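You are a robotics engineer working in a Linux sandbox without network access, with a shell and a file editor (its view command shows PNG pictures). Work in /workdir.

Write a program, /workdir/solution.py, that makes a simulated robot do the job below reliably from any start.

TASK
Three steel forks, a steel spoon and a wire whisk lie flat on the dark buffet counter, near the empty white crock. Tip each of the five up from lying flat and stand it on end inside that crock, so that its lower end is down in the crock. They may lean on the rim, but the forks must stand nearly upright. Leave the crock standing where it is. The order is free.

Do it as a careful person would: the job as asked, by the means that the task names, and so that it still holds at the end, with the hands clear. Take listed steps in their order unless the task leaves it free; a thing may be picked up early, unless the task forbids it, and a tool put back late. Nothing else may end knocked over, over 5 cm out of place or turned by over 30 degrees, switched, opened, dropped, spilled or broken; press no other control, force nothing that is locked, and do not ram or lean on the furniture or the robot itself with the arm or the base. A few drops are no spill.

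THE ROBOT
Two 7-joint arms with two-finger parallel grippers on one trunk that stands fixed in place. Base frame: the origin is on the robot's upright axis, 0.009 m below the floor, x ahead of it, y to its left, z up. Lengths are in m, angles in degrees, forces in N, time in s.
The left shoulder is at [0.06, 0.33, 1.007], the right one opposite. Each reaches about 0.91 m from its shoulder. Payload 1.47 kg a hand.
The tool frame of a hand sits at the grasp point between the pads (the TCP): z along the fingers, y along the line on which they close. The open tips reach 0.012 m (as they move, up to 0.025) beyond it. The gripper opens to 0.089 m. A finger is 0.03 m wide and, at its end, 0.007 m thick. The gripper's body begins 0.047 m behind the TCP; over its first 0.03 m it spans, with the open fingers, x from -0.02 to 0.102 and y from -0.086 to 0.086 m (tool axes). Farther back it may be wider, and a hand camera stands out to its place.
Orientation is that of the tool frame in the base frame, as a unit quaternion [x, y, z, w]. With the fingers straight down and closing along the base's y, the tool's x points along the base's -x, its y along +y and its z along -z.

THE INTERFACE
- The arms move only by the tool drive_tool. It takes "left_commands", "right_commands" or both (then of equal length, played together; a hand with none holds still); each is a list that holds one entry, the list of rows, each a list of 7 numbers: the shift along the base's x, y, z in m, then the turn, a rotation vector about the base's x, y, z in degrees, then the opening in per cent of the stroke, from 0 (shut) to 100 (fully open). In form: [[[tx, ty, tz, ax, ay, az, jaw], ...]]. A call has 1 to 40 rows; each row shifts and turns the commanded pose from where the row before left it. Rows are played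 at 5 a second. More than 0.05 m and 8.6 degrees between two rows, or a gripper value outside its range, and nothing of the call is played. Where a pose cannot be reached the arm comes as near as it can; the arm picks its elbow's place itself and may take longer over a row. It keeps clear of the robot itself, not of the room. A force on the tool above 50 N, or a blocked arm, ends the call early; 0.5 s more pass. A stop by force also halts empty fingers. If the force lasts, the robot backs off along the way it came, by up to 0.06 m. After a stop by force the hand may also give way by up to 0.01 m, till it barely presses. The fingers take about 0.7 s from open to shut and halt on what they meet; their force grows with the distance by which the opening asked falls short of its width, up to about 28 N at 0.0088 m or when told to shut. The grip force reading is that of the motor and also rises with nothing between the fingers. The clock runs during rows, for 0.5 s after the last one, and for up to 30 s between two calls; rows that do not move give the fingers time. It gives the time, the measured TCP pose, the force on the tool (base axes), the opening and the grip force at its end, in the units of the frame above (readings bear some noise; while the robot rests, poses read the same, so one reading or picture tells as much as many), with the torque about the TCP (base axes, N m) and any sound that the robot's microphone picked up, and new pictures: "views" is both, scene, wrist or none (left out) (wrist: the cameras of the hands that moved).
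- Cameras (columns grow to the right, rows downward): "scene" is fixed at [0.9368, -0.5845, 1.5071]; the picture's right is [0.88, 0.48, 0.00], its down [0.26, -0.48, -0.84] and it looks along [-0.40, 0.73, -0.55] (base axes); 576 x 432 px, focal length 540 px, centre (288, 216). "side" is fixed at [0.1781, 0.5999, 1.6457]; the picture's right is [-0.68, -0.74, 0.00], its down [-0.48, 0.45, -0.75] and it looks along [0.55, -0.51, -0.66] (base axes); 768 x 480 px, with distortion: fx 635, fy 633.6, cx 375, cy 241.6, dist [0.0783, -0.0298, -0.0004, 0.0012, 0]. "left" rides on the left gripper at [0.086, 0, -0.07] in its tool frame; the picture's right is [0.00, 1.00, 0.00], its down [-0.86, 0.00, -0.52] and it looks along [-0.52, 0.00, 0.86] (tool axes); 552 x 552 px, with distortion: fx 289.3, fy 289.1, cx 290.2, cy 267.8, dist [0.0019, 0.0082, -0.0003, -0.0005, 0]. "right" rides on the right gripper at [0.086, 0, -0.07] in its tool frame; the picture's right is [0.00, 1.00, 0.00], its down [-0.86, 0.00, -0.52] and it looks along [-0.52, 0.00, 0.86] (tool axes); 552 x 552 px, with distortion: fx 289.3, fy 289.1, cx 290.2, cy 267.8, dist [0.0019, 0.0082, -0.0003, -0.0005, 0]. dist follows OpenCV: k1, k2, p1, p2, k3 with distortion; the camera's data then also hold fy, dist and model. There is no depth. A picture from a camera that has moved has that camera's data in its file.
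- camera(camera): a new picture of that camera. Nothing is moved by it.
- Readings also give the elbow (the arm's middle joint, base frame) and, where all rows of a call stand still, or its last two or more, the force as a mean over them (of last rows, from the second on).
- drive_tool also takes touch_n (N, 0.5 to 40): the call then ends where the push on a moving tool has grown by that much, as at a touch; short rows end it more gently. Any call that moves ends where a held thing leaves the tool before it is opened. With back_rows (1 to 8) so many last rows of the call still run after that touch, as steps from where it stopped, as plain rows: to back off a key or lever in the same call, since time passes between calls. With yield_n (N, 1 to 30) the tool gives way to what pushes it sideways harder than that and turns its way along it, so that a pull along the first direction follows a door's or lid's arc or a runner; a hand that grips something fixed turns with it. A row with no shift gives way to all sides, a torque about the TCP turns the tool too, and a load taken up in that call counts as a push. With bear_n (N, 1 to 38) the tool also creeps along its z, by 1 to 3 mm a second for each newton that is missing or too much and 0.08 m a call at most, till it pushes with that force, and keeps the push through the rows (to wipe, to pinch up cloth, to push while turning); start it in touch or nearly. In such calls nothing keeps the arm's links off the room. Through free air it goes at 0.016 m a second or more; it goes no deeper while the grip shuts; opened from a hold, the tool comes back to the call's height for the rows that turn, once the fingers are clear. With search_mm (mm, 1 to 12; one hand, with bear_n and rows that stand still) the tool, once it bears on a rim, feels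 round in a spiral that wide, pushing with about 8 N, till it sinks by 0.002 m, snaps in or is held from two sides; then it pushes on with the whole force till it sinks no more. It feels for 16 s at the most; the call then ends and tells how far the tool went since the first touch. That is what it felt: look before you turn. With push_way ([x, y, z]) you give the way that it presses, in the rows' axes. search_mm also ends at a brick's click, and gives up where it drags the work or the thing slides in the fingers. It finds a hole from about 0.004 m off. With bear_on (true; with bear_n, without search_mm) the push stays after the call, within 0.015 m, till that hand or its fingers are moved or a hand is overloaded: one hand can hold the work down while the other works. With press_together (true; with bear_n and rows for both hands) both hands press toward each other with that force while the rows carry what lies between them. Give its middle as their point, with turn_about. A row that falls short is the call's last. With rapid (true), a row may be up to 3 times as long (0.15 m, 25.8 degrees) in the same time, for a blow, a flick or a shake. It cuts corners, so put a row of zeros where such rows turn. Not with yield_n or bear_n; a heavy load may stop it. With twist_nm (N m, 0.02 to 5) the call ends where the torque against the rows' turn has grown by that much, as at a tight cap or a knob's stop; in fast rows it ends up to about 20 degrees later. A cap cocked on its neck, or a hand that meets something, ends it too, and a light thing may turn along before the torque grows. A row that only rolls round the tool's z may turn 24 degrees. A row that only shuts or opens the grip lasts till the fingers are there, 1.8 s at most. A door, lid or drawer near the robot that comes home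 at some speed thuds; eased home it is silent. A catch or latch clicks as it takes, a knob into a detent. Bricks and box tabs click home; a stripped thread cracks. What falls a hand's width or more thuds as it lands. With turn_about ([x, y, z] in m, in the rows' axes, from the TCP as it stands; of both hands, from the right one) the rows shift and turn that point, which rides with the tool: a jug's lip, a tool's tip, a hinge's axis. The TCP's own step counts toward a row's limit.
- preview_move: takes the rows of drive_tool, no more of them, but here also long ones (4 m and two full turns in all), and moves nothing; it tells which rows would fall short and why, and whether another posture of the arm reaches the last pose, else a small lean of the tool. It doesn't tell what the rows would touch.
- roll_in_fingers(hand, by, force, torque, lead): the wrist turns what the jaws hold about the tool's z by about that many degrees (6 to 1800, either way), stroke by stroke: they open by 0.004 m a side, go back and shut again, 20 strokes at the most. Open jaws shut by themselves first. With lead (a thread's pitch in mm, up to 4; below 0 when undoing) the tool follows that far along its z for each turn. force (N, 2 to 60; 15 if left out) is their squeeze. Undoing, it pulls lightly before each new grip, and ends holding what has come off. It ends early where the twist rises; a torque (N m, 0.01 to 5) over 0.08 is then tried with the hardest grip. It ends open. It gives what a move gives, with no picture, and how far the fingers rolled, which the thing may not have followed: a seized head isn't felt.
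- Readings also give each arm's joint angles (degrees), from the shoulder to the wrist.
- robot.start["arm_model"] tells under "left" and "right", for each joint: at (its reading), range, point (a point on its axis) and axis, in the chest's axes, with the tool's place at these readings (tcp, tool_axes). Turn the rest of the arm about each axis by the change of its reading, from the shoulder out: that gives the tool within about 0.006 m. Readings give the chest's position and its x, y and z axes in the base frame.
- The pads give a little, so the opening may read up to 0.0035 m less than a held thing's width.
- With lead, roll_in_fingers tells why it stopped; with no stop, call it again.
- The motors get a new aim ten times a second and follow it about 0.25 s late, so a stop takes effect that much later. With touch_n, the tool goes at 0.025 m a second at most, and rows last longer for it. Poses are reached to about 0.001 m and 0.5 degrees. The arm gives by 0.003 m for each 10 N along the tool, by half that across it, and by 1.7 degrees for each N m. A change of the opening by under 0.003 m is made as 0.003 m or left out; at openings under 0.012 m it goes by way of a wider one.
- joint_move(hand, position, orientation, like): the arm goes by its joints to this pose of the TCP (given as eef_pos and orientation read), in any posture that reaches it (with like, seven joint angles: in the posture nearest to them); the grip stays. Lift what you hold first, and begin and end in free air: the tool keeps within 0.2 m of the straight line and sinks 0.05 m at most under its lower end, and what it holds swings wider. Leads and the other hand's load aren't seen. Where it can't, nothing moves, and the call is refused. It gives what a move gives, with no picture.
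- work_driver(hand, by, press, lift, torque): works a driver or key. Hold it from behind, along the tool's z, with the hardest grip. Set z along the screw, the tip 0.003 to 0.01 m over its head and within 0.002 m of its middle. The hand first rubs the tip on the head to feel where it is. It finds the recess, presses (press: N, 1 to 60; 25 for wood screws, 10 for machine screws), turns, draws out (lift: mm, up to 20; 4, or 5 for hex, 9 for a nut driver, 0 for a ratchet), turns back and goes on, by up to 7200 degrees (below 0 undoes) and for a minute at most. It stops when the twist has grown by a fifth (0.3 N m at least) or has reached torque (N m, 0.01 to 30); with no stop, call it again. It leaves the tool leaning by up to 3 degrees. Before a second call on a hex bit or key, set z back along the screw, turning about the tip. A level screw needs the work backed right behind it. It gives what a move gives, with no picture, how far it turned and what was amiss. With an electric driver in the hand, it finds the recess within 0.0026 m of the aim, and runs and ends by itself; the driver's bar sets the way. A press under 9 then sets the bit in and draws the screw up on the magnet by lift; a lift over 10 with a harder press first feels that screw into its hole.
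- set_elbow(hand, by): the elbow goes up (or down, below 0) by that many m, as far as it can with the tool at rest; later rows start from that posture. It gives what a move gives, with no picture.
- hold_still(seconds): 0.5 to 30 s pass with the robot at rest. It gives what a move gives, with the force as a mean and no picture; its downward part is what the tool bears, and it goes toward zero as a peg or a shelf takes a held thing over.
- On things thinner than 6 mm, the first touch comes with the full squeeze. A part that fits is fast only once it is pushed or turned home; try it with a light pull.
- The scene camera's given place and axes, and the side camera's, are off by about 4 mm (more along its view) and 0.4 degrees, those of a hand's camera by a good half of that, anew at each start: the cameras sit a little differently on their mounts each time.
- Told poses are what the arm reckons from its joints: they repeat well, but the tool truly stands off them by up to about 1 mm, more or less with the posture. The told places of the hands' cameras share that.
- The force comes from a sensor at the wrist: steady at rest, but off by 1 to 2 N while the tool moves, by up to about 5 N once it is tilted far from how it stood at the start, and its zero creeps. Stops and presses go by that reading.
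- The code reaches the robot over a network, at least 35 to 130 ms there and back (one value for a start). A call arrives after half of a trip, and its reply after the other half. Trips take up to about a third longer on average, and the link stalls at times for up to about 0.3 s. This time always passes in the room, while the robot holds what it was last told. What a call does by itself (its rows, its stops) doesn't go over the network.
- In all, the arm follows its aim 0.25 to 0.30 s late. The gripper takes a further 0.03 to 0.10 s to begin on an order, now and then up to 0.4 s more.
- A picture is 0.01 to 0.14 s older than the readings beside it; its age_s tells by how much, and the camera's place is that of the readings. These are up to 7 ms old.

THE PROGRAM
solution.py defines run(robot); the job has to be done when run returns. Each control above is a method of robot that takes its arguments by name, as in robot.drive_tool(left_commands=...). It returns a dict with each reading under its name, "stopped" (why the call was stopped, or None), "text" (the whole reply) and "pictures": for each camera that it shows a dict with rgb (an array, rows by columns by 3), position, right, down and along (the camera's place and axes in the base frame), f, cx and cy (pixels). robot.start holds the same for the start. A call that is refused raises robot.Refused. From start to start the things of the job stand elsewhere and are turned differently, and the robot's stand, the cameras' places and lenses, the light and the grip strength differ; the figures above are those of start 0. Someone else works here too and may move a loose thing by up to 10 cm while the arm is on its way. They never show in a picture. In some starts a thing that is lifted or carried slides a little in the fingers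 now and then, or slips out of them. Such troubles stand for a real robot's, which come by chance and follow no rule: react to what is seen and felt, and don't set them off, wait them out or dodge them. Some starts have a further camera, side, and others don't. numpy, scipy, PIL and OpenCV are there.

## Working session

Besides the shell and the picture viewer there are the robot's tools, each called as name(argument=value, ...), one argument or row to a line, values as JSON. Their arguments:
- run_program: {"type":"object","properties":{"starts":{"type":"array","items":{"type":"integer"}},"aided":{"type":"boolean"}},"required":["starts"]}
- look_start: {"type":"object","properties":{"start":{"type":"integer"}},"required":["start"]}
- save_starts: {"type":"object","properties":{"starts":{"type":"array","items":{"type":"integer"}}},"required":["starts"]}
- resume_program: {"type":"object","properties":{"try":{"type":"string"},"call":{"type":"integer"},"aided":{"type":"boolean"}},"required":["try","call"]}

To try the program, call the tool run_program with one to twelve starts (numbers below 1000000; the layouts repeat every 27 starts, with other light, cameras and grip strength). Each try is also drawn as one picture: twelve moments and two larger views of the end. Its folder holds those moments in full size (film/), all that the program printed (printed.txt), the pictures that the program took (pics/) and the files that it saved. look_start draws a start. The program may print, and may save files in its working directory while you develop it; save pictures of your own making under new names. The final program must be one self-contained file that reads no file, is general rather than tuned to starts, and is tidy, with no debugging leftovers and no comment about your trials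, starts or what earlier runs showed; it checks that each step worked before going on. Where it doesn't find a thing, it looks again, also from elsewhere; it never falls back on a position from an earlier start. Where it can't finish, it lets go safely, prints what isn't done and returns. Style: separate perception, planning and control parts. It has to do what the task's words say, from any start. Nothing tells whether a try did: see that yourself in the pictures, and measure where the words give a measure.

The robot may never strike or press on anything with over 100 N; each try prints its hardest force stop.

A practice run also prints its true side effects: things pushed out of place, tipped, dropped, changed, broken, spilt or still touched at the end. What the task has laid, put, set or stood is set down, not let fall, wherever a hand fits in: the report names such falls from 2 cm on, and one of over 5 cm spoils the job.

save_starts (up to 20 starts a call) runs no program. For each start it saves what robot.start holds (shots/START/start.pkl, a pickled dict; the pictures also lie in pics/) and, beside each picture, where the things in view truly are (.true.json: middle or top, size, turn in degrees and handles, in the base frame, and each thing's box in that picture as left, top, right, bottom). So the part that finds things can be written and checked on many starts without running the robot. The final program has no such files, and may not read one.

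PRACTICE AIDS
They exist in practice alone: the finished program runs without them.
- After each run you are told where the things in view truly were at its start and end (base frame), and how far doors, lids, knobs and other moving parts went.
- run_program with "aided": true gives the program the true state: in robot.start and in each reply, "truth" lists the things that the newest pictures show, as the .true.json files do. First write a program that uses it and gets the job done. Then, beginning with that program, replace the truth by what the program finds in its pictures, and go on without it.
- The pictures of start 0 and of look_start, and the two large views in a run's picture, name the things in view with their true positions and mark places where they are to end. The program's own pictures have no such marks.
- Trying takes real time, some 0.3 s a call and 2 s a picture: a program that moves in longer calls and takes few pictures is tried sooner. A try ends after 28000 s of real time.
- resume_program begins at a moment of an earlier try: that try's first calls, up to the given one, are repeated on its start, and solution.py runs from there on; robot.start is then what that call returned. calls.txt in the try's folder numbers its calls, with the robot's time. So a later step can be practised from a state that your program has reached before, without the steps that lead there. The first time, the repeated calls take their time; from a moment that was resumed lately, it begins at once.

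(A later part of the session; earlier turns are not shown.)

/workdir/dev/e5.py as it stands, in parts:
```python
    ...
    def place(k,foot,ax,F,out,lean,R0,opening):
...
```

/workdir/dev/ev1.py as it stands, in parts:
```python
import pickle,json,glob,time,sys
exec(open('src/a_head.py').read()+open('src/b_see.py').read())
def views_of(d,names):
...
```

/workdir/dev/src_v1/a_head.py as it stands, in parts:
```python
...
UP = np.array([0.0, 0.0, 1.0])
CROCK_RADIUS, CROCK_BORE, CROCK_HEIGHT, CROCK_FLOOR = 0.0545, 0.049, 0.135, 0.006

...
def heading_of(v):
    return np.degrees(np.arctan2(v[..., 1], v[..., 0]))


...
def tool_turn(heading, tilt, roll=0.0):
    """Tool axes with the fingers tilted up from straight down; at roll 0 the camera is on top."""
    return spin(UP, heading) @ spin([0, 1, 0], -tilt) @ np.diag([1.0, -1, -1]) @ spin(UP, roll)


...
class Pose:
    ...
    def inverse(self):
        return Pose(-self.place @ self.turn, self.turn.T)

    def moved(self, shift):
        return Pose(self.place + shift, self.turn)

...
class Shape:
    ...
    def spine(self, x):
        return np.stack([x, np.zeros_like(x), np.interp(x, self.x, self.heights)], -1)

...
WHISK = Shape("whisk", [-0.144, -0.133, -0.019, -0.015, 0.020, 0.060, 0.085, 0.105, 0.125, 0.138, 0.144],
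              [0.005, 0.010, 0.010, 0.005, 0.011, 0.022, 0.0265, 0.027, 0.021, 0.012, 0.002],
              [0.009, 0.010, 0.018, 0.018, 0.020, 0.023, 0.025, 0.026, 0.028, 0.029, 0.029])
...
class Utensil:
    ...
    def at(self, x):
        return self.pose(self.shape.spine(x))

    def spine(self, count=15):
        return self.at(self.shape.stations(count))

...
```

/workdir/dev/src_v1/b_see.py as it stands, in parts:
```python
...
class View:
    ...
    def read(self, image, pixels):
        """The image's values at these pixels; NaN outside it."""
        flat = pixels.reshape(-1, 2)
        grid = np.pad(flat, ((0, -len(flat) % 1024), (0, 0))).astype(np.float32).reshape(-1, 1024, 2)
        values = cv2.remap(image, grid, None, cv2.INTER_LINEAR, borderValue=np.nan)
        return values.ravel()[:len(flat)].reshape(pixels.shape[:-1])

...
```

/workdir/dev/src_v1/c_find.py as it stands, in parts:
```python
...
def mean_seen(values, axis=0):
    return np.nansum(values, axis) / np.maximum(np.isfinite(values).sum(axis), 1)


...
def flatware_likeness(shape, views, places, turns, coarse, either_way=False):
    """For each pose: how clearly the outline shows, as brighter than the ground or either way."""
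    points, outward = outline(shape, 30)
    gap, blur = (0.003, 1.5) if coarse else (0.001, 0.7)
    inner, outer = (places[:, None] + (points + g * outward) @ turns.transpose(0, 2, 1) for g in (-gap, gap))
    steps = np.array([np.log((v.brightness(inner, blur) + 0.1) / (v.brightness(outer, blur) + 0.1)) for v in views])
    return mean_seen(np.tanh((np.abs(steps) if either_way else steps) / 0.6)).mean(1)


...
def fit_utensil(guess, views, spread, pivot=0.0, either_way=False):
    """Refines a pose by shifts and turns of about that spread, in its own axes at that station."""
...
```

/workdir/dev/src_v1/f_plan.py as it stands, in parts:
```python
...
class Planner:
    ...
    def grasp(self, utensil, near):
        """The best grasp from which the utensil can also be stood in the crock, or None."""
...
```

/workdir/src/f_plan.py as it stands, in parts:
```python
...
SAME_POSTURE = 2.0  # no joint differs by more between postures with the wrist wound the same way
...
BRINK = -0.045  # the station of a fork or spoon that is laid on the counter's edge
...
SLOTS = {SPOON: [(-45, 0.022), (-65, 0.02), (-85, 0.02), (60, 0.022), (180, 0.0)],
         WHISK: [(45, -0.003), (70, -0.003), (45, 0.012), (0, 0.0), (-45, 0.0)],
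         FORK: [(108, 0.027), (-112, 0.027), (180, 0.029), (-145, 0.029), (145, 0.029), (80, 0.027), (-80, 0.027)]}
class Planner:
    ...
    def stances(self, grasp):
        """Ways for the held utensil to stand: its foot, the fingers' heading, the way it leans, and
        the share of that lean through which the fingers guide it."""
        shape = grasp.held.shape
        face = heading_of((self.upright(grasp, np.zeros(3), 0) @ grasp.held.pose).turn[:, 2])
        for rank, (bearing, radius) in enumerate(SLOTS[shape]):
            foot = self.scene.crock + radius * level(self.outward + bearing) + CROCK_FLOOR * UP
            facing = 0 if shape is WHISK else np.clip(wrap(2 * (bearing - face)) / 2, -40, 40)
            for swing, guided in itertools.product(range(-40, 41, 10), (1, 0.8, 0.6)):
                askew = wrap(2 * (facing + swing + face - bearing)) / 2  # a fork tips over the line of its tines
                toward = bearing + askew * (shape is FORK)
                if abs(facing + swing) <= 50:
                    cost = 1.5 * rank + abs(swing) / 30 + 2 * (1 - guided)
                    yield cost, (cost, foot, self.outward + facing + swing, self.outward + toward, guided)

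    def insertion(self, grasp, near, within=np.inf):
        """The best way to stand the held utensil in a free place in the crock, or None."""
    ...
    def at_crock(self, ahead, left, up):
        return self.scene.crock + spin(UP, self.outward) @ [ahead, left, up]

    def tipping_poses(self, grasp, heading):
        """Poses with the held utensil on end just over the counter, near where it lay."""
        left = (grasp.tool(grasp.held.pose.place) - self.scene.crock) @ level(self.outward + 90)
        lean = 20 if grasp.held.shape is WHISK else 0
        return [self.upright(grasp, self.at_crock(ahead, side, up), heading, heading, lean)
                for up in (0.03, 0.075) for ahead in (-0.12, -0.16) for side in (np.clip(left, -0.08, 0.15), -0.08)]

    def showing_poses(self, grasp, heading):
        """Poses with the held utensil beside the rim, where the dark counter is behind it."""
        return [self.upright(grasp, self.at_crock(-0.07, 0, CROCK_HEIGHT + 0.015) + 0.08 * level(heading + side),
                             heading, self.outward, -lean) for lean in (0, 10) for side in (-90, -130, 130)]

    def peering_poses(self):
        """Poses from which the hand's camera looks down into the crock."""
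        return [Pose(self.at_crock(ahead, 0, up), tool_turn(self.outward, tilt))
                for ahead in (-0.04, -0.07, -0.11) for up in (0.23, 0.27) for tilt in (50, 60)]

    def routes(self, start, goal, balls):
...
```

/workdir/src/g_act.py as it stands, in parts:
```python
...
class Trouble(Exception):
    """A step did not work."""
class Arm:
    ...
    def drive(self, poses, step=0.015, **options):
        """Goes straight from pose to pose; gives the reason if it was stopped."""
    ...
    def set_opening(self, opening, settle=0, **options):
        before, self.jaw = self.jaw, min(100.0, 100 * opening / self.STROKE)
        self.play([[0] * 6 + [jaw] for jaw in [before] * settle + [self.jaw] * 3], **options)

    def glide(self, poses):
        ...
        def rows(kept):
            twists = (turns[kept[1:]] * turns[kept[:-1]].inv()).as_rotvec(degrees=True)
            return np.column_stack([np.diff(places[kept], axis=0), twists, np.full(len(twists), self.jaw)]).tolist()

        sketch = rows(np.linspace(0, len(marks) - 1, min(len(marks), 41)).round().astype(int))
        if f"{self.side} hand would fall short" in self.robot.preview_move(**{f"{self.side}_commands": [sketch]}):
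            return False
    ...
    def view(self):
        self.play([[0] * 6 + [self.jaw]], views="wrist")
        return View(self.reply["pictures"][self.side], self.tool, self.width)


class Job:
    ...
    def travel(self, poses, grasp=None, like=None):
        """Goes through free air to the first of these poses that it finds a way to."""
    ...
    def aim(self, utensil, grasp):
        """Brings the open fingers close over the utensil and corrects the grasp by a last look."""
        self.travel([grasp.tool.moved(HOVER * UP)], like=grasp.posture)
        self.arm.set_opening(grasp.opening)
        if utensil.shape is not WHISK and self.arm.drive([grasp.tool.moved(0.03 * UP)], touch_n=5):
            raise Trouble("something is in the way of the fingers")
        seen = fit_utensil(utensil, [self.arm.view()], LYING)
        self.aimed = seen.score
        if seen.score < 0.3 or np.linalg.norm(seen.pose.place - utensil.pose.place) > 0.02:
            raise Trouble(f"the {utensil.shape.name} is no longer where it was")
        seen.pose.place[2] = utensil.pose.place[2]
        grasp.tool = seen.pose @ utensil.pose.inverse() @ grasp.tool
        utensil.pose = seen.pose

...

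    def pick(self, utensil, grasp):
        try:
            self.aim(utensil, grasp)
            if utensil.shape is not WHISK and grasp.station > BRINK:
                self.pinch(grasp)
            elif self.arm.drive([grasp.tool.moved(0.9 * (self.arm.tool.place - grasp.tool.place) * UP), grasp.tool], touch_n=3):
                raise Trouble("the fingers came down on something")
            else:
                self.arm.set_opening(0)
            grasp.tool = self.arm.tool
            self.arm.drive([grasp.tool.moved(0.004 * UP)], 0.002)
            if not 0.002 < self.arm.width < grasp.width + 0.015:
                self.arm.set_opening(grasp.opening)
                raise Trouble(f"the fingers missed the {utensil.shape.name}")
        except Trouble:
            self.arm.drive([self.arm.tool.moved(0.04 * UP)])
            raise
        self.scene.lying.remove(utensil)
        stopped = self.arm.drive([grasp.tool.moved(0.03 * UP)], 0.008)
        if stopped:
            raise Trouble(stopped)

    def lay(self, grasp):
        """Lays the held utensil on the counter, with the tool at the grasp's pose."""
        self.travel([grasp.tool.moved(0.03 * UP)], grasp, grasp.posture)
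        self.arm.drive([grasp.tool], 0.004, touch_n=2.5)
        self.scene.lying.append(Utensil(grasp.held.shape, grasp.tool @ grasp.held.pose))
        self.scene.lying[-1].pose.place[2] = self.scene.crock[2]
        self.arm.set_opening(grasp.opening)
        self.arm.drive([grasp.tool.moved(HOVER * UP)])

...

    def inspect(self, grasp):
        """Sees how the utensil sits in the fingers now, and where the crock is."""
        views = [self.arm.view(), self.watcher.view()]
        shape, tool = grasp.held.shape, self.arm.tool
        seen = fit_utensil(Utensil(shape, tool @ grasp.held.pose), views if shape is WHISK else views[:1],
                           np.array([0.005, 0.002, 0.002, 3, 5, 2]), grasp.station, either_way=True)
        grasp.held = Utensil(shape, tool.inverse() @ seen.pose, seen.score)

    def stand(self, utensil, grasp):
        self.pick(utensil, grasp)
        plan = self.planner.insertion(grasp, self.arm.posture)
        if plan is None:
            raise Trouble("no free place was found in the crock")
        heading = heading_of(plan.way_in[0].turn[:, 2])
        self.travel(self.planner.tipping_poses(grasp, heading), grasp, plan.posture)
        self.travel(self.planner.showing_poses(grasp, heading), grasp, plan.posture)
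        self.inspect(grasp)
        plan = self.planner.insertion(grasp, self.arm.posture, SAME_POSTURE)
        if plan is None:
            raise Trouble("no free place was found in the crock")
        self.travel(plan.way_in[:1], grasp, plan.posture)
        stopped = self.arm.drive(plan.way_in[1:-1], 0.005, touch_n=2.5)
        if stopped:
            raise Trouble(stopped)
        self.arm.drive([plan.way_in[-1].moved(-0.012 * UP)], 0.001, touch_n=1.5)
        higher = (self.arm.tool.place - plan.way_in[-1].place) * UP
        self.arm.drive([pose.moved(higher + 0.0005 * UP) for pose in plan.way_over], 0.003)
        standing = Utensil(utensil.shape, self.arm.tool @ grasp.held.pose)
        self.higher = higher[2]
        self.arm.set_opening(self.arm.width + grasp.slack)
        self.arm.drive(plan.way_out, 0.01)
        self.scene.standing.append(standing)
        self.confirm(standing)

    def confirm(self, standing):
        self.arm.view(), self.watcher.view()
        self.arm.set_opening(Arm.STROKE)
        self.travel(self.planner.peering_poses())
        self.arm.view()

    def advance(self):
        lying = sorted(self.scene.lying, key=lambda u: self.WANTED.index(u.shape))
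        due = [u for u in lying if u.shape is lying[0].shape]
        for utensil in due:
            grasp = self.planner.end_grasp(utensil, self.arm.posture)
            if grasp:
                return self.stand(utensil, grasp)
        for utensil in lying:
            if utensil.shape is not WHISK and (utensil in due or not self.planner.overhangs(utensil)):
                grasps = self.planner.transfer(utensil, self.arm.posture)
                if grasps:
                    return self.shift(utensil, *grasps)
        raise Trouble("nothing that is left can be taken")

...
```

View /workdir/runs/018_start4/film.png

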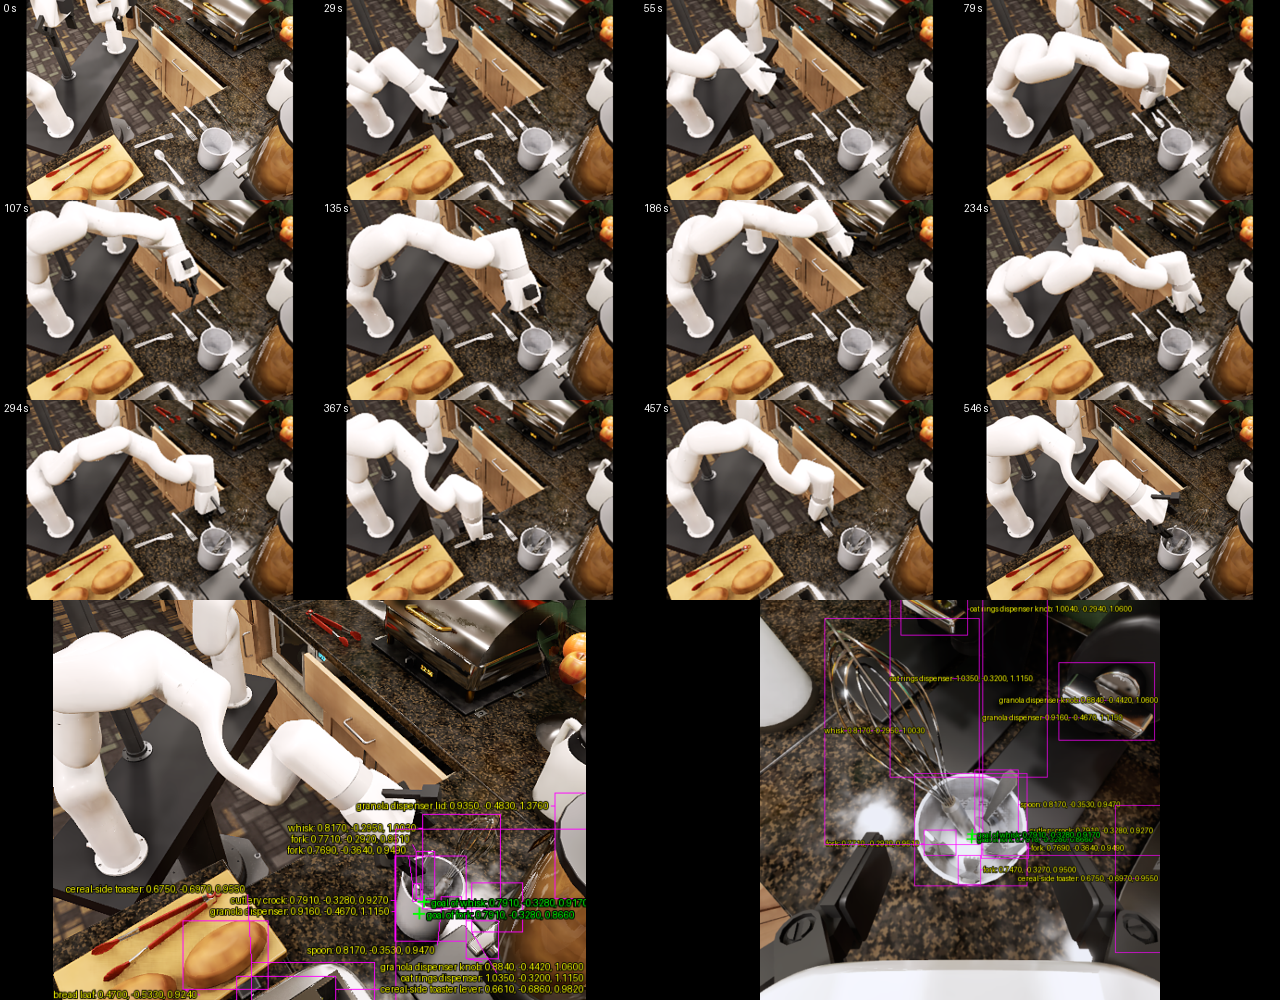

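```bash
cd /workdir && python3 - <<'E'
import re
def sub(f,a,b):
    s=open(f).read(); assert s.count(a)==1,(f,a,s.count(a)); open(f,'w').write(s.replace(a,b))
sub('src/a_head.py','0.135, 0.006','0.135, 0.004')
sub('src/a_head.py','as_rotvec(degrees=True)\n\n\n\n','as_rotvec(degrees=True)\n\n\n')
sub('src/c_find.py','''    return mean_seen(np.tanh((np.abs(steps) if either_way else steps) / 0.6)).mean(1)
''','''    seen = np.maximum(np.isfinite(steps).any(0).sum(1), 0.7 * len(points))
    return mean_seen(np.tanh((np.abs(steps) if either_way else steps) / 0.6)).sum(1) / seen
''')
sub('src/f_plan.py','WHISK: [(45, -0.003), (70, -0.003), (45, 0.012), (0, 0.0), (-45, 0.0)]','WHISK: [(45, 0.014), (70, 0.014), (20, 0.014), (45, 0.0), (-45, 0.014)]')
sub('src/f_plan.py','(1, 0.8, 0.6))','(0.8, 0.6))')
s=open('src/f_plan.py').read()
s=re.sub(r'    def showing_poses.*?(?=    def peering_poses)','',s,flags=re.S)
s=s.replace('''    def peering_poses(self):
        """Poses from which the hand's camera looks down into the crock."""
        return [Pose(self.at_crock(ahead, 0, up), tool_turn(self.outward, tilt))
                for ahead in (-0.04, -0.07, -0.11) for up in (0.23, 0.27) for tilt in (50, 60)]
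''','''    def peering_poses(self, left):
        """Poses from which the hand's camera looks down into the crock."""
        return [Pose(self.at_crock(ahead, left, up), tool_turn(self.outward - 200 * left, tilt))
                for ahead in (-0.06, -0.09, -0.13) for up in (0.22, 0.27) for tilt in (45, 60)]
''')
open('src/f_plan.py','w').write(s)
s=open('src/g_act.py').read()
s=s.replace('seen.score < 0.3 or','seen.score < 0.5 or')
a=s.index('    def pick('); b=s.index('    def lay(')
s=s[:a]+'''    def clasp(self, grasp):
        """Lowers the fingers round the whisk or a handle's free end, and shuts them."""
        over = grasp.tool.moved(0.9 * (self.arm.tool.place - grasp.tool.place) * UP)
        if self.arm.drive([over, grasp.tool], touch_n=3):
            if self.arm.tool.place[2] > grasp.tool.place[2] + 0.006:
                raise Trouble("the fingers came down on something")
            self.arm.drive([self.arm.tool.moved(0.003 * UP)])
        self.arm.set_opening(0)

    def pick(self, utensil, grasp):
        try:
            self.aim(utensil, grasp)
            (self.clasp if utensil.shape is WHISK or grasp.station < BRINK else self.pinch)(grasp)
            grasp.tool = self.arm.tool
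            self.arm.drive([grasp.tool.moved(0.004 * UP)], 0.002)
            if not 0.002 < self.arm.width < grasp.width + 0.015:
                self.arm.set_opening(grasp.opening)
                raise Trouble(f"the fingers missed the {utensil.shape.name}")
        except Trouble:
            self.arm.drive([self.arm.tool.moved(0.04 * UP)])
            raise
        self.scene.lying.remove(utensil)
        stopped = self.arm.drive([grasp.tool.moved(0.03 * UP)], 0.008)
        if stopped:
            raise Trouble(stopped)

'''+s[b:]
a=s.index('    def inspect('); b=s.index('    def advance(')
s=s[:a]+'''    def inspect(self, grasp):
        """Sees how the utensil sits in the fingers now; gives how far its foot has strayed."""
        views = [self.arm.view(), self.watcher.view()]
        before, shape, tool = grasp.held, grasp.held.shape, self.arm.tool
        seen = fit_utensil(Utensil(shape, tool @ before.pose), views if shape is WHISK else views[:1],
                           np.array([0.004, 0.002, 0.002, 3, 5 if shape is WHISK else 3, 2]), grasp.station, either_way=True)
        pose = tool.inverse() @ seen.pose
        grasp.held = Utensil(shape, pose.moved(-pose(shape.spine(grasp.station)) * [0, 1, 0]), seen.score)
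        return np.linalg.norm(grasp.held.at(grasp.foot) - before.at(grasp.foot))

    def plan_insertion(self, grasp, within=np.inf):
        plan = self.planner.insertion(grasp, self.arm.posture, within)
        if plan is None:
            raise Trouble("no free place was found in the crock")
        return plan

    def stand(self, utensil, grasp):
        self.pick(utensil, grasp)
        plan = self.plan_insertion(grasp)
        self.travel(self.planner.tipping_poses(grasp, heading_of(plan.way_in[0].turn[:, 2])), grasp, plan.posture)
        self.inspect(grasp)
        for _ in range(3):
            plan = self.plan_insertion(grasp, SAME_POSTURE)
            self.travel(plan.way_in[:1], grasp, plan.posture)
            if self.inspect(grasp) < 0.005:
                break
        stopped = self.arm.drive(plan.way_in[1:-1], 0.005, touch_n=2.5)
        if stopped:
            raise Trouble(stopped)
        self.arm.drive([plan.way_in[-1].moved(-0.012 * UP)], 0.001, touch_n=1.5)
        higher = (self.arm.tool.place - plan.way_in[-1].place) * UP
        self.arm.drive([self.arm.tool.moved(0.0015 * UP)])
        self.arm.drive([pose.moved(higher + 0.0015 * UP) for pose in plan.way_over], 0.002, touch_n=1.2)
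        standing = Utensil(utensil.shape, self.arm.tool @ grasp.held.pose)
        self.higher = higher[2]
        self.arm.set_opening(self.arm.width + grasp.slack)
        self.arm.drive(plan.way_out, 0.01)
        self.scene.standing.append(standing)
        self.confirm(standing)

    def confirm(self, standing):
        self.arm.view(), self.watcher.view()
        self.arm.set_opening(Arm.STROKE)
        for left in (0.06, -0.06):
            self.travel(self.planner.peering_poses(left))
            self.arm.view()

'''+s[b:]
open('src/g_act.py','w').write(s)
E
dev/b.sh; timeout 550 python3 dev/pl.py 0 1 4 9 16
```

```text
1137 solution.py
0 s>6 S30[-45,-20,-45,6,8] W0[45,-20,45,8,0] f>7 F45[108,-10,170,6,8] f>2 F38[-112,20,-160,5,8] f>3 F38[180,0,180,4,8]
1 s>6 S38[-45,-40,-45,9,8] W0[45,-20,45,8,0] f>6 F45[108,-10,170,6,0] f>3 F45[-112,40,-140,5,8] f>2 F45[180,0,180,4,8]
4 f>5 s>15 S45[-45,-40,-45,9,0] W19[45,-20,45,8,16] F45[108,-10,170,6,0] f>2 F45[-112,40,-140,5,0] f>3 F45[-180,10,190,4,0]
9 s>9 S45[-45,-40,-45,9,0] W0[45,0,45,8,0] f>2 F45[108,-10,170,6,0] f>2 F45[-112,40,-140,5,0] f>3 F45[180,10,190,4,0]
16 s>6 S45[-45,-40,-45,9,0] W0[45,0,45,8,0] f>4 F45[108,-10,170,6,0] f>2 F45[-112,40,-140,5,0] f>3 F45[180,10,190,4,0]
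```

run_program(
  starts=[0,16,2,5,6,7,8,10],
  aided=true,
)

```text
start 0: the program ran to its end; ended at 241 s after 132 calls; force stops 0; side effects: whisk is still touched; picture: runs/019_start0/film.png
truly, at the start (base frame, m): fork middle [0.743, -0.01, 0.866], turned -2.0 degrees; fork middle [0.702, 0.076, 0.866], turned -3.0 degrees; fork middle [0.706, 0.146, 0.866], turned -3.0 degrees; spoon middle [0.725, -0.112, 0.866], turned 20.0 degrees; cutlery crock middle [0.882, 0.067, 0.927], turned -3.0 degrees; whisk middle [0.762, 0.301, 0.886], turned -149.0 degrees
truly, at the end (base frame, m): fork middle [0.743, -0.01, 0.866], turned -2.0 degrees; crock top [0.882, 0.067, 0.865], turned -3.0 degrees; fork middle [0.702, 0.076, 0.866], turned -3.0 degrees; fork middle [0.706, 0.146, 0.866], turned -3.0 degrees; spoon middle [0.905, 0.04, 0.946], turned 153.0 degrees; cutlery crock middle [0.882, 0.067, 0.927], turned -3.0 degrees; whisk middle [0.868, 0.228, 1.024], turned -17.0 degrees; oat rings dispenser knob middle [1.034, 0.219, 1.059], turned to -0.0 degrees (shut 0.0, open 360.0); corn flakes dispenser knob middle [1.044, 0.409, 1.059], turned to -0.0 degrees (shut 0.0, open 360.0); granola dispenser knob middle [1.024, 0.029, 1.059], turned to -0.0 degrees (shut 0.0, open 360.0); oat rings dispenser middle [1.075, 0.217, 1.114], turned -93.0 degrees; milk jug lid middle [0.877, 0.537, 1.08], turned to -0.0 degrees (shut 0.0, open 85.0); corn flakes dispenser middle [1.085, 0.407, 1.114], turned -93.0 degrees; granola dispenser middle [1.065, 0.027, 1.114], turned -93.0 degrees; insulated milk jug middle [0.853, 0.553, 0.965], turned 147.0 degrees; cereal cabinet drawer middle [0.859, 0.096, 0.719], slid to 0.0 (shut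 0.0, open 0.4)
truly, parts that move: milk jug lid turns from 0 (shut) to 85 (open) degrees: -0 at the start, -0 to -0 on the way, -0 at the end; oat rings dispenser knob turns from 0 (shut) to 360 (open) degrees: -0 at the start, -0 to -0 on the way, -0 at the end; granola dispenser knob turns from 0 (shut) to 360 (open) degrees: -0 at the start, -0 to -0 on the way, -0 at the end; cereal cabinet drawer slides from 0 (shut) to 400 (open) mm: 0 at the start, 0 to 0 on the way, 0 at the end; cereal-side toaster cancel button slides from 0 (shut) to 2 (open) mm: -0 at the start, -0 to -0 on the way, -0 at the end; cereal-side toaster browning dial turns from 0 (shut) to 250 (open) degrees: 100 at the start, 100 to 100 on the way, 100 at the end; cereal-side toaster lever slides from 0 (shut) to 76 (open) mm: -0 at the start, -0 to -0 on the way, -0 at the end; corn flakes dispenser knob turns from 0 (shut) to 360 (open) degrees: -0 at the start, -0 to -0 on the way, -0 at the end

start 16: the program ran to its end; ended at 423 s after 233 calls; force stops 0; side effects: none; picture: runs/019_start16/film.png
truly, at the start (base frame, m): fork middle [0.631, 0.235, 0.861], turned -168.0 degrees; fork middle [0.606, 0.287, 0.86], turned 6.0 degrees; fork middle [0.598, 0.357, 0.86], turned 6.0 degrees; spoon middle [0.656, 0.12, 0.861], turned -168.0 degrees; cutlery crock middle [0.785, 0.308, 0.922], turned 6.0 degrees; whisk middle [0.655, 0.507, 0.881], turned 39.0 degrees; serving tongs middle [0.617, -0.158, 0.897], turned -80.0 degrees; bread loaf middle [0.706, -0.066, 0.918], turned -81.0 degrees; bread board middle [0.666, -0.159, 0.868], turned -80.0 degrees
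truly, at the end (base frame, m): fork middle [0.753, 0.277, 0.944], turned 7.0 degrees; crock top [0.785, 0.308, 0.86], turned 6.0 degrees; fork middle [0.606, 0.287, 0.86], turned 6.0 degrees; fork middle [0.745, 0.317, 0.943], turned -50.0 degrees; spoon middle [0.812, 0.279, 0.942], turned 138.0 degrees; cutlery crock middle [0.785, 0.308, 0.922], turned 6.0 degrees; whisk middle [0.811, 0.341, 1.003], turned 29.0 degrees; granola dispenser knob middle [0.931, 0.294, 1.054], turned to -0.0 degrees (shut 0.0, open 360.0); oat rings dispenser knob middle [0.91, 0.483, 1.054], turned to -0.0 degrees (shut 0.0, open 360.0); granola dispenser middle [0.972, 0.299, 1.109], turned -84.0 degrees; cereal-side toaster cancel button middle [0.827, -0.02, 0.892], slid to -0.0 (shut 0.0, open 0.002); bread loaf middle [0.706, -0.066, 0.918], turned -81.0 degrees; cereal cabinet drawer middle [0.719, 0.328, 0.714], slid to 0.0386 (shut 0.0, open 0.4); oat rings dispenser middle [0.95, 0.488, 1.109], turned -84.0 degrees; cereal-side toaster lever middle [0.949, -0.036, 0.977], slid to -0.0 (shut 0.0, open 0.076); butter portion middle [0.966, -0.325, 1.201], turned -84.0 degrees
truly, parts that move: granola dispenser knob turns from 0 (shut) to 360 (open) degrees: -0 at the start, -0 to -0 on the way, -0 at the end; cereal-side toaster cancel button slides from 0 (shut) to 2 (open) mm: -0 at the start, -0 to -0 on the way, -0 at the end; cereal cabinet drawer slides from 0 (shut) to 400 (open) mm: 38.6 at the start, 38.6 to 38.6 on the way, 38.6 at the end; cereal-side toaster browning dial turns from 0 (shut) to 250 (open) degrees: 100 at the start, 100 to 100 on the way, 100 at the end; cereal-side toaster lever slides from 0 (shut) to 76 (open) mm: -0 at the start, -0 to -0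 on the way, -0 at the end; milk jug lid turns from 0 (shut) to 85 (open) degrees: -0 at the start, -0 to -0 on the way, -0 at the end; oat rings dispenser knob turns from 0 (shut) to 360 (open) degrees: -0 at the start, -0 to -0 on the way, -0 at the end; granola dispenser lid turns from 0 (shut) to 88 (open) degrees: -0 at the start, -0 to -0 on the way, -0 at the end

start 2: the program ran to its end; ended at 366 s after 224 calls; force stops 0; side effects: crock fork6 is still touched; picture: runs/019_start2/film.png
truly, at the start (base frame, m): fork middle [0.636, 0.09, 0.862], turned -3.0 degrees; fork middle [0.64, 0.16, 0.862], turned -3.0 degrees; fork middle [0.658, 0.259, 0.862], turned -133.0 degrees; spoon middle [0.706, -0.003, 0.862], turned 5.0 degrees; cutlery crock middle [0.82, 0.15, 0.923], turned -3.0 degrees; whisk middle [0.712, 0.406, 0.882], turned -17.0 degrees
truly, at the end (base frame, m): fork middle [0.784, 0.125, 1.075], turned -119.0 degrees; fork middle [0.634, 0.205, 0.862], turned -7.0 degrees; fork middle [0.808, 0.192, 0.945], turned -57.0 degrees; spoon middle [0.841, 0.119, 0.943], turned 128.0 degrees; cutlery crock middle [0.82, 0.15, 0.923], turned -3.0 degrees; whisk middle [0.851, 0.178, 1.005], turned 22.0 degrees; granola dispenser knob middle [0.962, 0.112, 1.055], turned to -0.0 degrees (shut 0.0, open 360.0); oat rings dispenser knob middle [0.973, 0.301, 1.055], turned to -0.0 degrees (shut 0.0, open 360.0); granola dispenser middle [1.003, 0.109, 1.11], turned -93.0 degrees; granola dispenser lid middle [1.027, 0.108, 1.372], turned to -0.0 degrees (shut 0.0, open 88.0); oat rings dispenser middle [1.014, 0.299, 1.11], turned -93.0 degrees; oat rings dispenser lid middle [1.038, 0.298, 1.372], turned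 to -0.0 degrees (shut 0.0, open 88.0); serving tongs middle [0.575, -0.281, 0.898], turned -89.0 degrees; butter portion middle [0.891, -0.504, 1.202], turned -94.0 degrees; bread loaf middle [0.669, -0.38, 0.919], turned -90.0 degrees; bread loaf middle [0.679, -0.205, 0.919], turned -90.0 degrees
truly, parts that move: milk jug lid turns from 0 (shut) to 85 (open) degrees: -0 at the start, -0 to -0 on the way, -0 at the end; granola dispenser knob turns from 0 (shut) to 360 (open) degrees: -0 at the start, -0 to -0 on the way, -0 at the end; cereal-side toaster cancel button slides from 0 (shut) to 2 (open) mm: -0 at the start, -0 to -0 on the way, -0 at the end; cereal cabinet drawer slides from 0 (shut) to 400 (open) mm: 0 at the start, 0 to 0 on the way, 0 at the end; cereal-side toaster browning dial turns from 0 (shut) to 250 (open) degrees: 100 at the start, 100 to 100 on the way, 100 at the end; cereal-side toaster lever slides from 0 (shut) to 76 (open) mm: -0 at the start, -0 to -0 on the way, -0 at the end; oat rings dispenser knob turns from 0 (shut) to 360 (open) degrees: -0 at the start, -0 to -0 on the way, -0 at the end; granola dispenser lid turns from 0 (shut) to 88 (open) degrees: -0 at the start, -0 to -0 on the way, -0 at the end

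start 5: the program ran to its end; ended at 178 s after 94 calls; force stops 0; side effects: whisk is still touched; picture: runs/019_start5/film.png
truly, at the start (base frame, m): fork middle [0.622, 0.028, 0.861], turned -6.0 degrees; fork middle [0.629, 0.098, 0.861], turned -6.0 degrees; fork middle [0.728, 0.182, 0.861], turned 39.0 degrees; spoon middle [0.609, -0.086, 0.862], turned -42.0 degrees; cutlery crock middle [0.778, 0.034, 0.922], turned -5.0 degrees; whisk middle [0.727, 0.319, 0.881], turned 167.0 degrees; serving tongs middle [0.543, -0.34, 0.898], turned -92.0 degrees; bread loaf middle [0.651, -0.268, 0.919], turned -93.0 degrees
truly, at the end (base frame, m): fork middle [0.622, 0.028, 0.861], turned -6.0 degrees; fork middle [0.629, 0.098, 0.861], turned -6.0 degrees; fork middle [0.728, 0.182, 0.861], turned 39.0 degrees; spoon middle [0.798, -0.011, 0.942], turned 109.0 degrees; cutlery crock middle [0.78, 0.023, 0.922], turned 0.0 degrees; whisk middle [0.787, 0.037, 1.159], turned -27.0 degrees; granola dispenser knob middle [0.949, 0.034, 1.055], turned to -0.0 degrees (shut 0.0, open 360.0); oat rings dispenser knob middle [0.968, 0.223, 1.055], turned to -0.0 degrees (shut 0.0, open 360.0); granola dispenser middle [0.989, 0.03, 1.11], turned -96.0 degrees; granola dispenser lid middle [1.013, 0.027, 1.371], turned to -0.0 degrees (shut 0.0, open 88.0); oat rings dispenser middle [1.009, 0.219, 1.11], turned -96.0 degrees; oat rings dispenser lid middle [1.033, 0.216, 1.371], turned to -0.0 degrees (shut 0.0, open 88.0); serving tongs middle [0.543, -0.34, 0.898], turned -92.0 degrees; bread loaf middle [0.633, -0.443, 0.919], turned -93.0 degrees; cereal-side toaster cancel button middle [0.779, -0.25, 0.893], slid to -0.0 (shut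 0.0, open 0.002); cereal-side toaster lever middle [0.894, -0.292, 0.977], slid to -0.0 (shut 0.0, open 0.076)
truly, parts that move: cereal-side toaster cancel button slides from 0 (shut) to 2 (open) mm: -0 at the start, -0 to -0 on the way, -0 at the end; granola dispenser knob turns from 0 (shut) to 360 (open) degrees: -0 at the start, -0 to -0 on the way, -0 at the end; cereal-side toaster browning dial turns from 0 (shut) to 250 (open) degrees: 100 at the start, 100 to 100 on the way, 100 at the end; cereal-side toaster lever slides from 0 (shut) to 76 (open) mm: -0 at the start, -0 to -0 on the way, -0 at the end; cereal cabinet drawer slides from 0 (shut) to 400 (open) mm: 0 at the start, 0 to 0 on the way, 0 at the end; milk jug lid turns from 0 (shut) to 85 (open) degrees: -0 at the start, -0 to -0 on the way, -0 at the end; oat rings dispenser knob turns from 0 (shut) to 360 (open) degrees: -0 at the start, -0 to -0 on the way, -0 at the end; granola dispenser lid turns from 0 (shut) to 88 (open) degrees: -0 at the start, -0 to -0 on the way, -0 at the end

start 6: the program ran to its end; ended at 159 s after 89 calls; force stops 0; side effects: whisk is still touched; picture: runs/019_start6/film.png
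truly, at the start (base frame, m): fork middle [0.645, 0.095, 0.852], turned -4.0 degrees; fork middle [0.649, 0.165, 0.852], turned -4.0 degrees; fork middle [0.669, 0.237, 0.852], turned -8.0 degrees; spoon middle [0.636, 0.006, 0.852], turned -4.0 degrees; cutlery crock middle [0.811, 0.13, 0.913], turned 76.0 degrees; whisk middle [0.742, 0.358, 0.872], turned 151.0 degrees; serving tongs middle [0.581, -0.276, 0.888], turned -90.0 degrees
truly, at the end (base frame, m): fork middle [0.645, 0.095, 0.852], turned -4.0 degrees; crock top [0.811, 0.13, 0.851], turned 76.0 degrees; fork middle [0.649, 0.165, 0.852], turned -4.0 degrees; fork middle [0.669, 0.237, 0.852], turned -8.0 degrees; spoon middle [0.831, 0.095, 0.933], turned 123.0 degrees; cutlery crock middle [0.811, 0.13, 0.913], turned 76.0 degrees; whisk middle [0.73, 0.274, 1.015], turned -27.0 degrees; oat rings dispenser knob middle [0.983, 0.304, 1.045], turned to -0.0 degrees (shut 0.0, open 360.0); granola dispenser knob middle [0.971, 0.114, 1.045], turned to -0.0 degrees (shut 0.0, open 360.0); oat rings dispenser middle [1.024, 0.301, 1.1], turned -94.0 degrees; corn flakes dispenser knob middle [0.996, 0.493, 1.045], turned to -0.0 degrees (shut 0.0, open 360.0); cereal cabinet drawer middle [0.771, 0.185, 0.705], slid to 0.0358 (shut 0.0, open 0.4); granola dispenser middle [1.012, 0.111, 1.1], turned -94.0 degrees; milk jug lid middle [0.83, 0.624, 1.066], turned to -0.0 degrees (shut 0.0, open 85.0); insulated milk jug middle [0.806, 0.64, 0.951], turned 146.0 degrees; serving tongs middle [0.581, -0.276, 0.888], turned -90.0 degrees
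truly, parts that move: cereal-side toaster cancel button slides from 0 (shut) to 2 (open) mm: -0 at the start, -0 to -0 on the way, -0 at the end; granola dispenser knob turns from 0 (shut) to 360 (open) degrees: -0 at the start, -0 to -0 on the way, -0 at the end; cereal cabinet drawer slides from 0 (shut) to 400 (open) mm: 35.8 at the start, 35.8 to 35.8 on the way, 35.8 at the end; cereal-side toaster browning dial turns from 0 (shut) to 250 (open) degrees: 100 at the start, 100 to 100 on the way, 100 at the end; cereal-side toaster lever slides from 0 (shut) to 76 (open) mm: -0 at the start, -0 to -0 on the way, -0 at the end; oat rings dispenser knob turns from 0 (shut) to 360 (open) degrees: -0 at the start, -0 to -0 on the way, -0 at the end; granola dispenser lid turns from 0 (shut) to 88 (open) degrees: -0 at the start, -0 to -0 on the way, -0 at the end; corn flakes dispenser knob turns from 0 (shut) to 360 (open) degrees: -0 at the start, -0 to -0 on the way, -0 at the end

start 7: the program ran to its end; ended at 632 s after 269 calls; force stops 0; side effects: none; picture: runs/019_start7/film.png
truly, at the start (base frame, m): fork middle [0.647, 0.239, 0.848], turned -3.0 degrees; fork middle [0.614, 0.326, 0.848], turned 7.0 degrees; fork middle [0.606, 0.395, 0.848], turned 7.0 degrees; spoon middle [0.656, 0.121, 0.848], turned 23.0 degrees; cutlery crock middle [0.793, 0.347, 0.909], turned 7.0 degrees; whisk middle [0.644, 0.5, 0.868], turned 7.0 degrees; serving tongs middle [0.627, -0.12, 0.884], turned -79.0 degrees; bread loaf middle [0.717, -0.027, 0.905], turned -80.0 degrees; bread board middle [0.677, -0.12, 0.855], turned -79.0 degrees
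truly, at the end (base frame, m): fork middle [0.772, 0.311, 0.931], turned 44.0 degrees; fork middle [0.758, 0.371, 0.932], turned 2.0 degrees; fork middle [0.606, 0.395, 0.848], turned 7.0 degrees; spoon middle [0.82, 0.327, 0.927], turned 141.0 degrees; cutlery crock middle [0.793, 0.347, 0.909], turned 7.0 degrees; whisk middle [0.817, 0.38, 0.991], turned 31.0 degrees; bread loaf middle [0.717, -0.027, 0.905], turned -80.0 degrees; serving tongs middle [0.627, -0.12, 0.884], turned -79.0 degrees; bread board middle [0.677, -0.12, 0.855], turned -79.0 degrees; cereal-side toaster cancel button middle [0.837, 0.02, 0.879], slid to -0.0 (shut 0.0, open 0.002); bread loaf middle [0.737, -0.202, 0.905], turned -80.0 degrees; cereal-side toaster browning dial middle [0.841, -0.04, 0.879], turned to 100.0 degrees (shut 0.0, open 250.0); granola dispenser knob middle [0.94, 0.334, 1.041], turned to -0.0 degrees (shut 0.0, open 360.0); butter portion middle [1.003, -0.281, 1.038], turned -86.0 degrees
truly, parts that move: cereal-side toaster browning dial turns from 0 (shut) to 250 (open) degrees: 100 at the start, 100 to 100 on the way, 100 at the end; cereal-side toaster cancel button slides from 0 (shut) to 2 (open) mm: -0 at the start, -0 to -0 on the way, -0 at the end; granola dispenser knob turns from 0 (shut) to 360 (open) degrees: -0 at the start, -0 to -0 on the way, -0 at the end; cereal cabinet drawer slides from 0 (shut) to 400 (open) mm: 0 at the start, 0 to 0 on the way, 0 at the end; cereal-side toaster lever slides from 0 (shut) to 76 (open) mm: -0 at the start, -0 to -0 on the way, -0 at the end; oat rings dispenser knob turns from 0 (shut) to 360 (open) degrees: -0 at the start, -0 to -0 on the way, -0 at the end; corn flakes dispenser knob turns from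 0 (shut) to 360 (open) degrees: -0 at the start, -0 to -0 on the way, -0 at the end; milk jug lid turns from 0 (shut) to 85 (open) degrees: -0 at the start, -0 to -0 on the way, -0 at the end

start 8: the program ran to its end; ended at 439 s after 251 calls; force stops 0; side effects: none; picture: runs/019_start8/film.png
truly, at the start (base frame, m): fork middle [0.532, -0.383, 0.859], turned 125.0 degrees; crock top [0.701, -0.444, 0.858], turned -47.0 degrees; fork middle [0.577, -0.313, 0.859], turned -47.0 degrees; fork middle [0.718, -0.312, 0.859], turned -44.0 degrees; spoon middle [0.517, -0.505, 0.859], turned -44.0 degrees; cutlery crock middle [0.701, -0.444, 0.92], turned -47.0 degrees; whisk middle [0.79, -0.217, 0.879], turned -73.0 degrees; bread loaf middle [0.355, -0.605, 0.916], turned -134.0 degrees; serving tongs middle [0.227, -0.589, 0.895], turned -133.0 degrees
truly, at the end (base frame, m): fork middle [0.708, -0.452, 0.933], turned -165.0 degrees; fork middle [0.577, -0.313, 0.859], turned -47.0 degrees; fork middle [0.718, -0.312, 0.859], turned -44.0 degrees; spoon middle [0.72, -0.473, 0.939], turned 125.0 degrees; cutlery crock middle [0.701, -0.444, 0.92], turned -47.0 degrees; whisk middle [0.73, -0.415, 1.001], turned 22.0 degrees; bread loaf middle [0.355, -0.605, 0.916], turned -134.0 degrees; serving tongs middle [0.227, -0.589, 0.895], turned -133.0 degrees; bread board middle [0.257, -0.629, 0.866], turned -133.0 degrees; cereal-side toaster cancel button middle [0.464, -0.674, 0.89], slid to -0.0 (shut 0.0, open 0.002); cereal-side toaster browning dial middle [0.418, -0.713, 0.89], turned to 100.0 degrees (shut 0.0, open 250.0); apple middle [1.001, 0.134, 1.073], turned -72.0 degrees; bread loaf middle [0.227,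 -0.726, 0.916], turned -134.0 degrees; granola dispenser knob middle [0.778, -0.57, 1.052], turned to -0.0 degrees (shut 0.0, open 360.0); cereal-side toaster lever middle [0.524, -0.782, 0.975], slid to -0.0 (shut 0.0, open 0.076)
truly, parts that move: chafing dish lid turns from 0 (shut) to 68 (open) degrees: -0 at the start, -0 to -0 on the way, -0 at the end; chafing dish heat dial turns from 0 (shut) to 120 (open) degrees: 0 at the start, 0 to 0 on the way, 0 at the end; milk jug lid turns from 0 (shut) to 85 (open) degrees: -0 at the start, -0 to -0 on the way, -0 at the end; granola dispenser knob turns from 0 (shut) to 360 (open) degrees: -0 at the start, -0 to -0 on the way, -0 at the end; cereal-side toaster cancel button slides from 0 (shut) to 2 (open) mm: -0 at the start, -0 to -0 on the way, -0 at the end; cereal-side toaster browning dial turns from 0 (shut) to 250 (open) degrees: 100 at the start, 100 to 100 on the way, 100 at the end; cereal-side toaster lever slides from 0 (shut) to 76 (open) mm: -0 at the start, -0 to -0 on the way, -0 at the end; cereal cabinet drawer slides from 0 (shut) to 400 (open) mm: 0 at the start, 0 to 0 on the way, 0 at the end

start 10: the program ran to its end; ended at 153 s after 85 calls; force stops 0; side effects: whisk is still touched; picture: runs/019_start10/film.png
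truly, at the start (base frame, m): fork middle [0.605, 0.049, 0.853], turned -17.0 degrees; fork middle [0.612, 0.137, 0.853], turned -4.0 degrees; fork middle [0.667, 0.231, 0.853], turned 178.0 degrees; spoon middle [0.642, -0.049, 0.853], turned 153.0 degrees; cutlery crock middle [0.777, 0.078, 0.914], turned -90.0 degrees; whisk middle [0.674, 0.345, 0.873], turned -166.0 degrees
truly, at the end (base frame, m): fork middle [0.605, 0.049, 0.853], turned -17.0 degrees; crock top [0.777, 0.078, 0.852], turned -90.0 degrees; fork middle [0.612, 0.137, 0.853], turned -4.0 degrees; fork middle [0.667, 0.231, 0.853], turned 178.0 degrees; spoon middle [0.794, 0.049, 0.933], turned 128.0 degrees; cutlery crock middle [0.777, 0.078, 0.914], turned -90.0 degrees; whisk middle [0.762, 0.219, 1.01], turned 0.0 degrees; oat rings dispenser knob middle [0.946, 0.274, 1.046], turned to -0.0 degrees (shut 0.0, open 360.0); granola dispenser knob middle [0.933, 0.085, 1.046], turned to -0.0 degrees (shut 0.0, open 360.0); oat rings dispenser middle [0.987, 0.272, 1.101], turned -94.0 degrees; granola dispenser middle [0.974, 0.082, 1.101], turned -94.0 degrees; corn flakes dispenser knob middle [0.959, 0.464, 1.046], turned to -0.0 degrees (shut 0.0, open 360.0); cereal cabinet drawer middle [0.769, 0.154, 0.706], slid to 0.0 (shut 0.0, open 0.4); milk jug lid middle [0.794, 0.595, 1.067], turned to -0.0 degrees (shut 0.0, open 85.0); corn flakes dispenser middle [1.0, 0.461, 1.101], turned -94.0 degrees; insulated milk jug middle [0.77, 0.611, 0.952], turned 146.0 degrees
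truly, parts that move: cereal-side toaster cancel button slides from 0 (shut) to 2 (open) mm: -0 at the start, -0 to -0 on the way, -0 at the end; granola dispenser knob turns from 0 (shut) to 360 (open) degrees: -0 at the start, -0 to -0 on the way, -0 at the end; cereal-side toaster browning dial turns from 0 (shut) to 250 (open) degrees: 100 at the start, 100 to 100 on the way, 100 at the end; cereal-side toaster lever slides from 0 (shut) to 76 (open) mm: -0 at the start, -0 to -0 on the way, -0 at the end; cereal cabinet drawer slides from 0 (shut) to 400 (open) mm: 0 at the start, 0 to 0 on the way, 0 at the end; oat rings dispenser knob turns from 0 (shut) to 360 (open) degrees: -0 at the start, -0 to -0 on the way, -0 at the end; granola dispenser lid turns from 0 (shut) to 88 (open) degrees: -0 at the start, -0 to -0 on the way, -0 at the end; oat rings dispenser lid turns from 0 (shut) to 88 (open) degrees: -0 at the start, -0 to -0 on the way, -0 at the end
```

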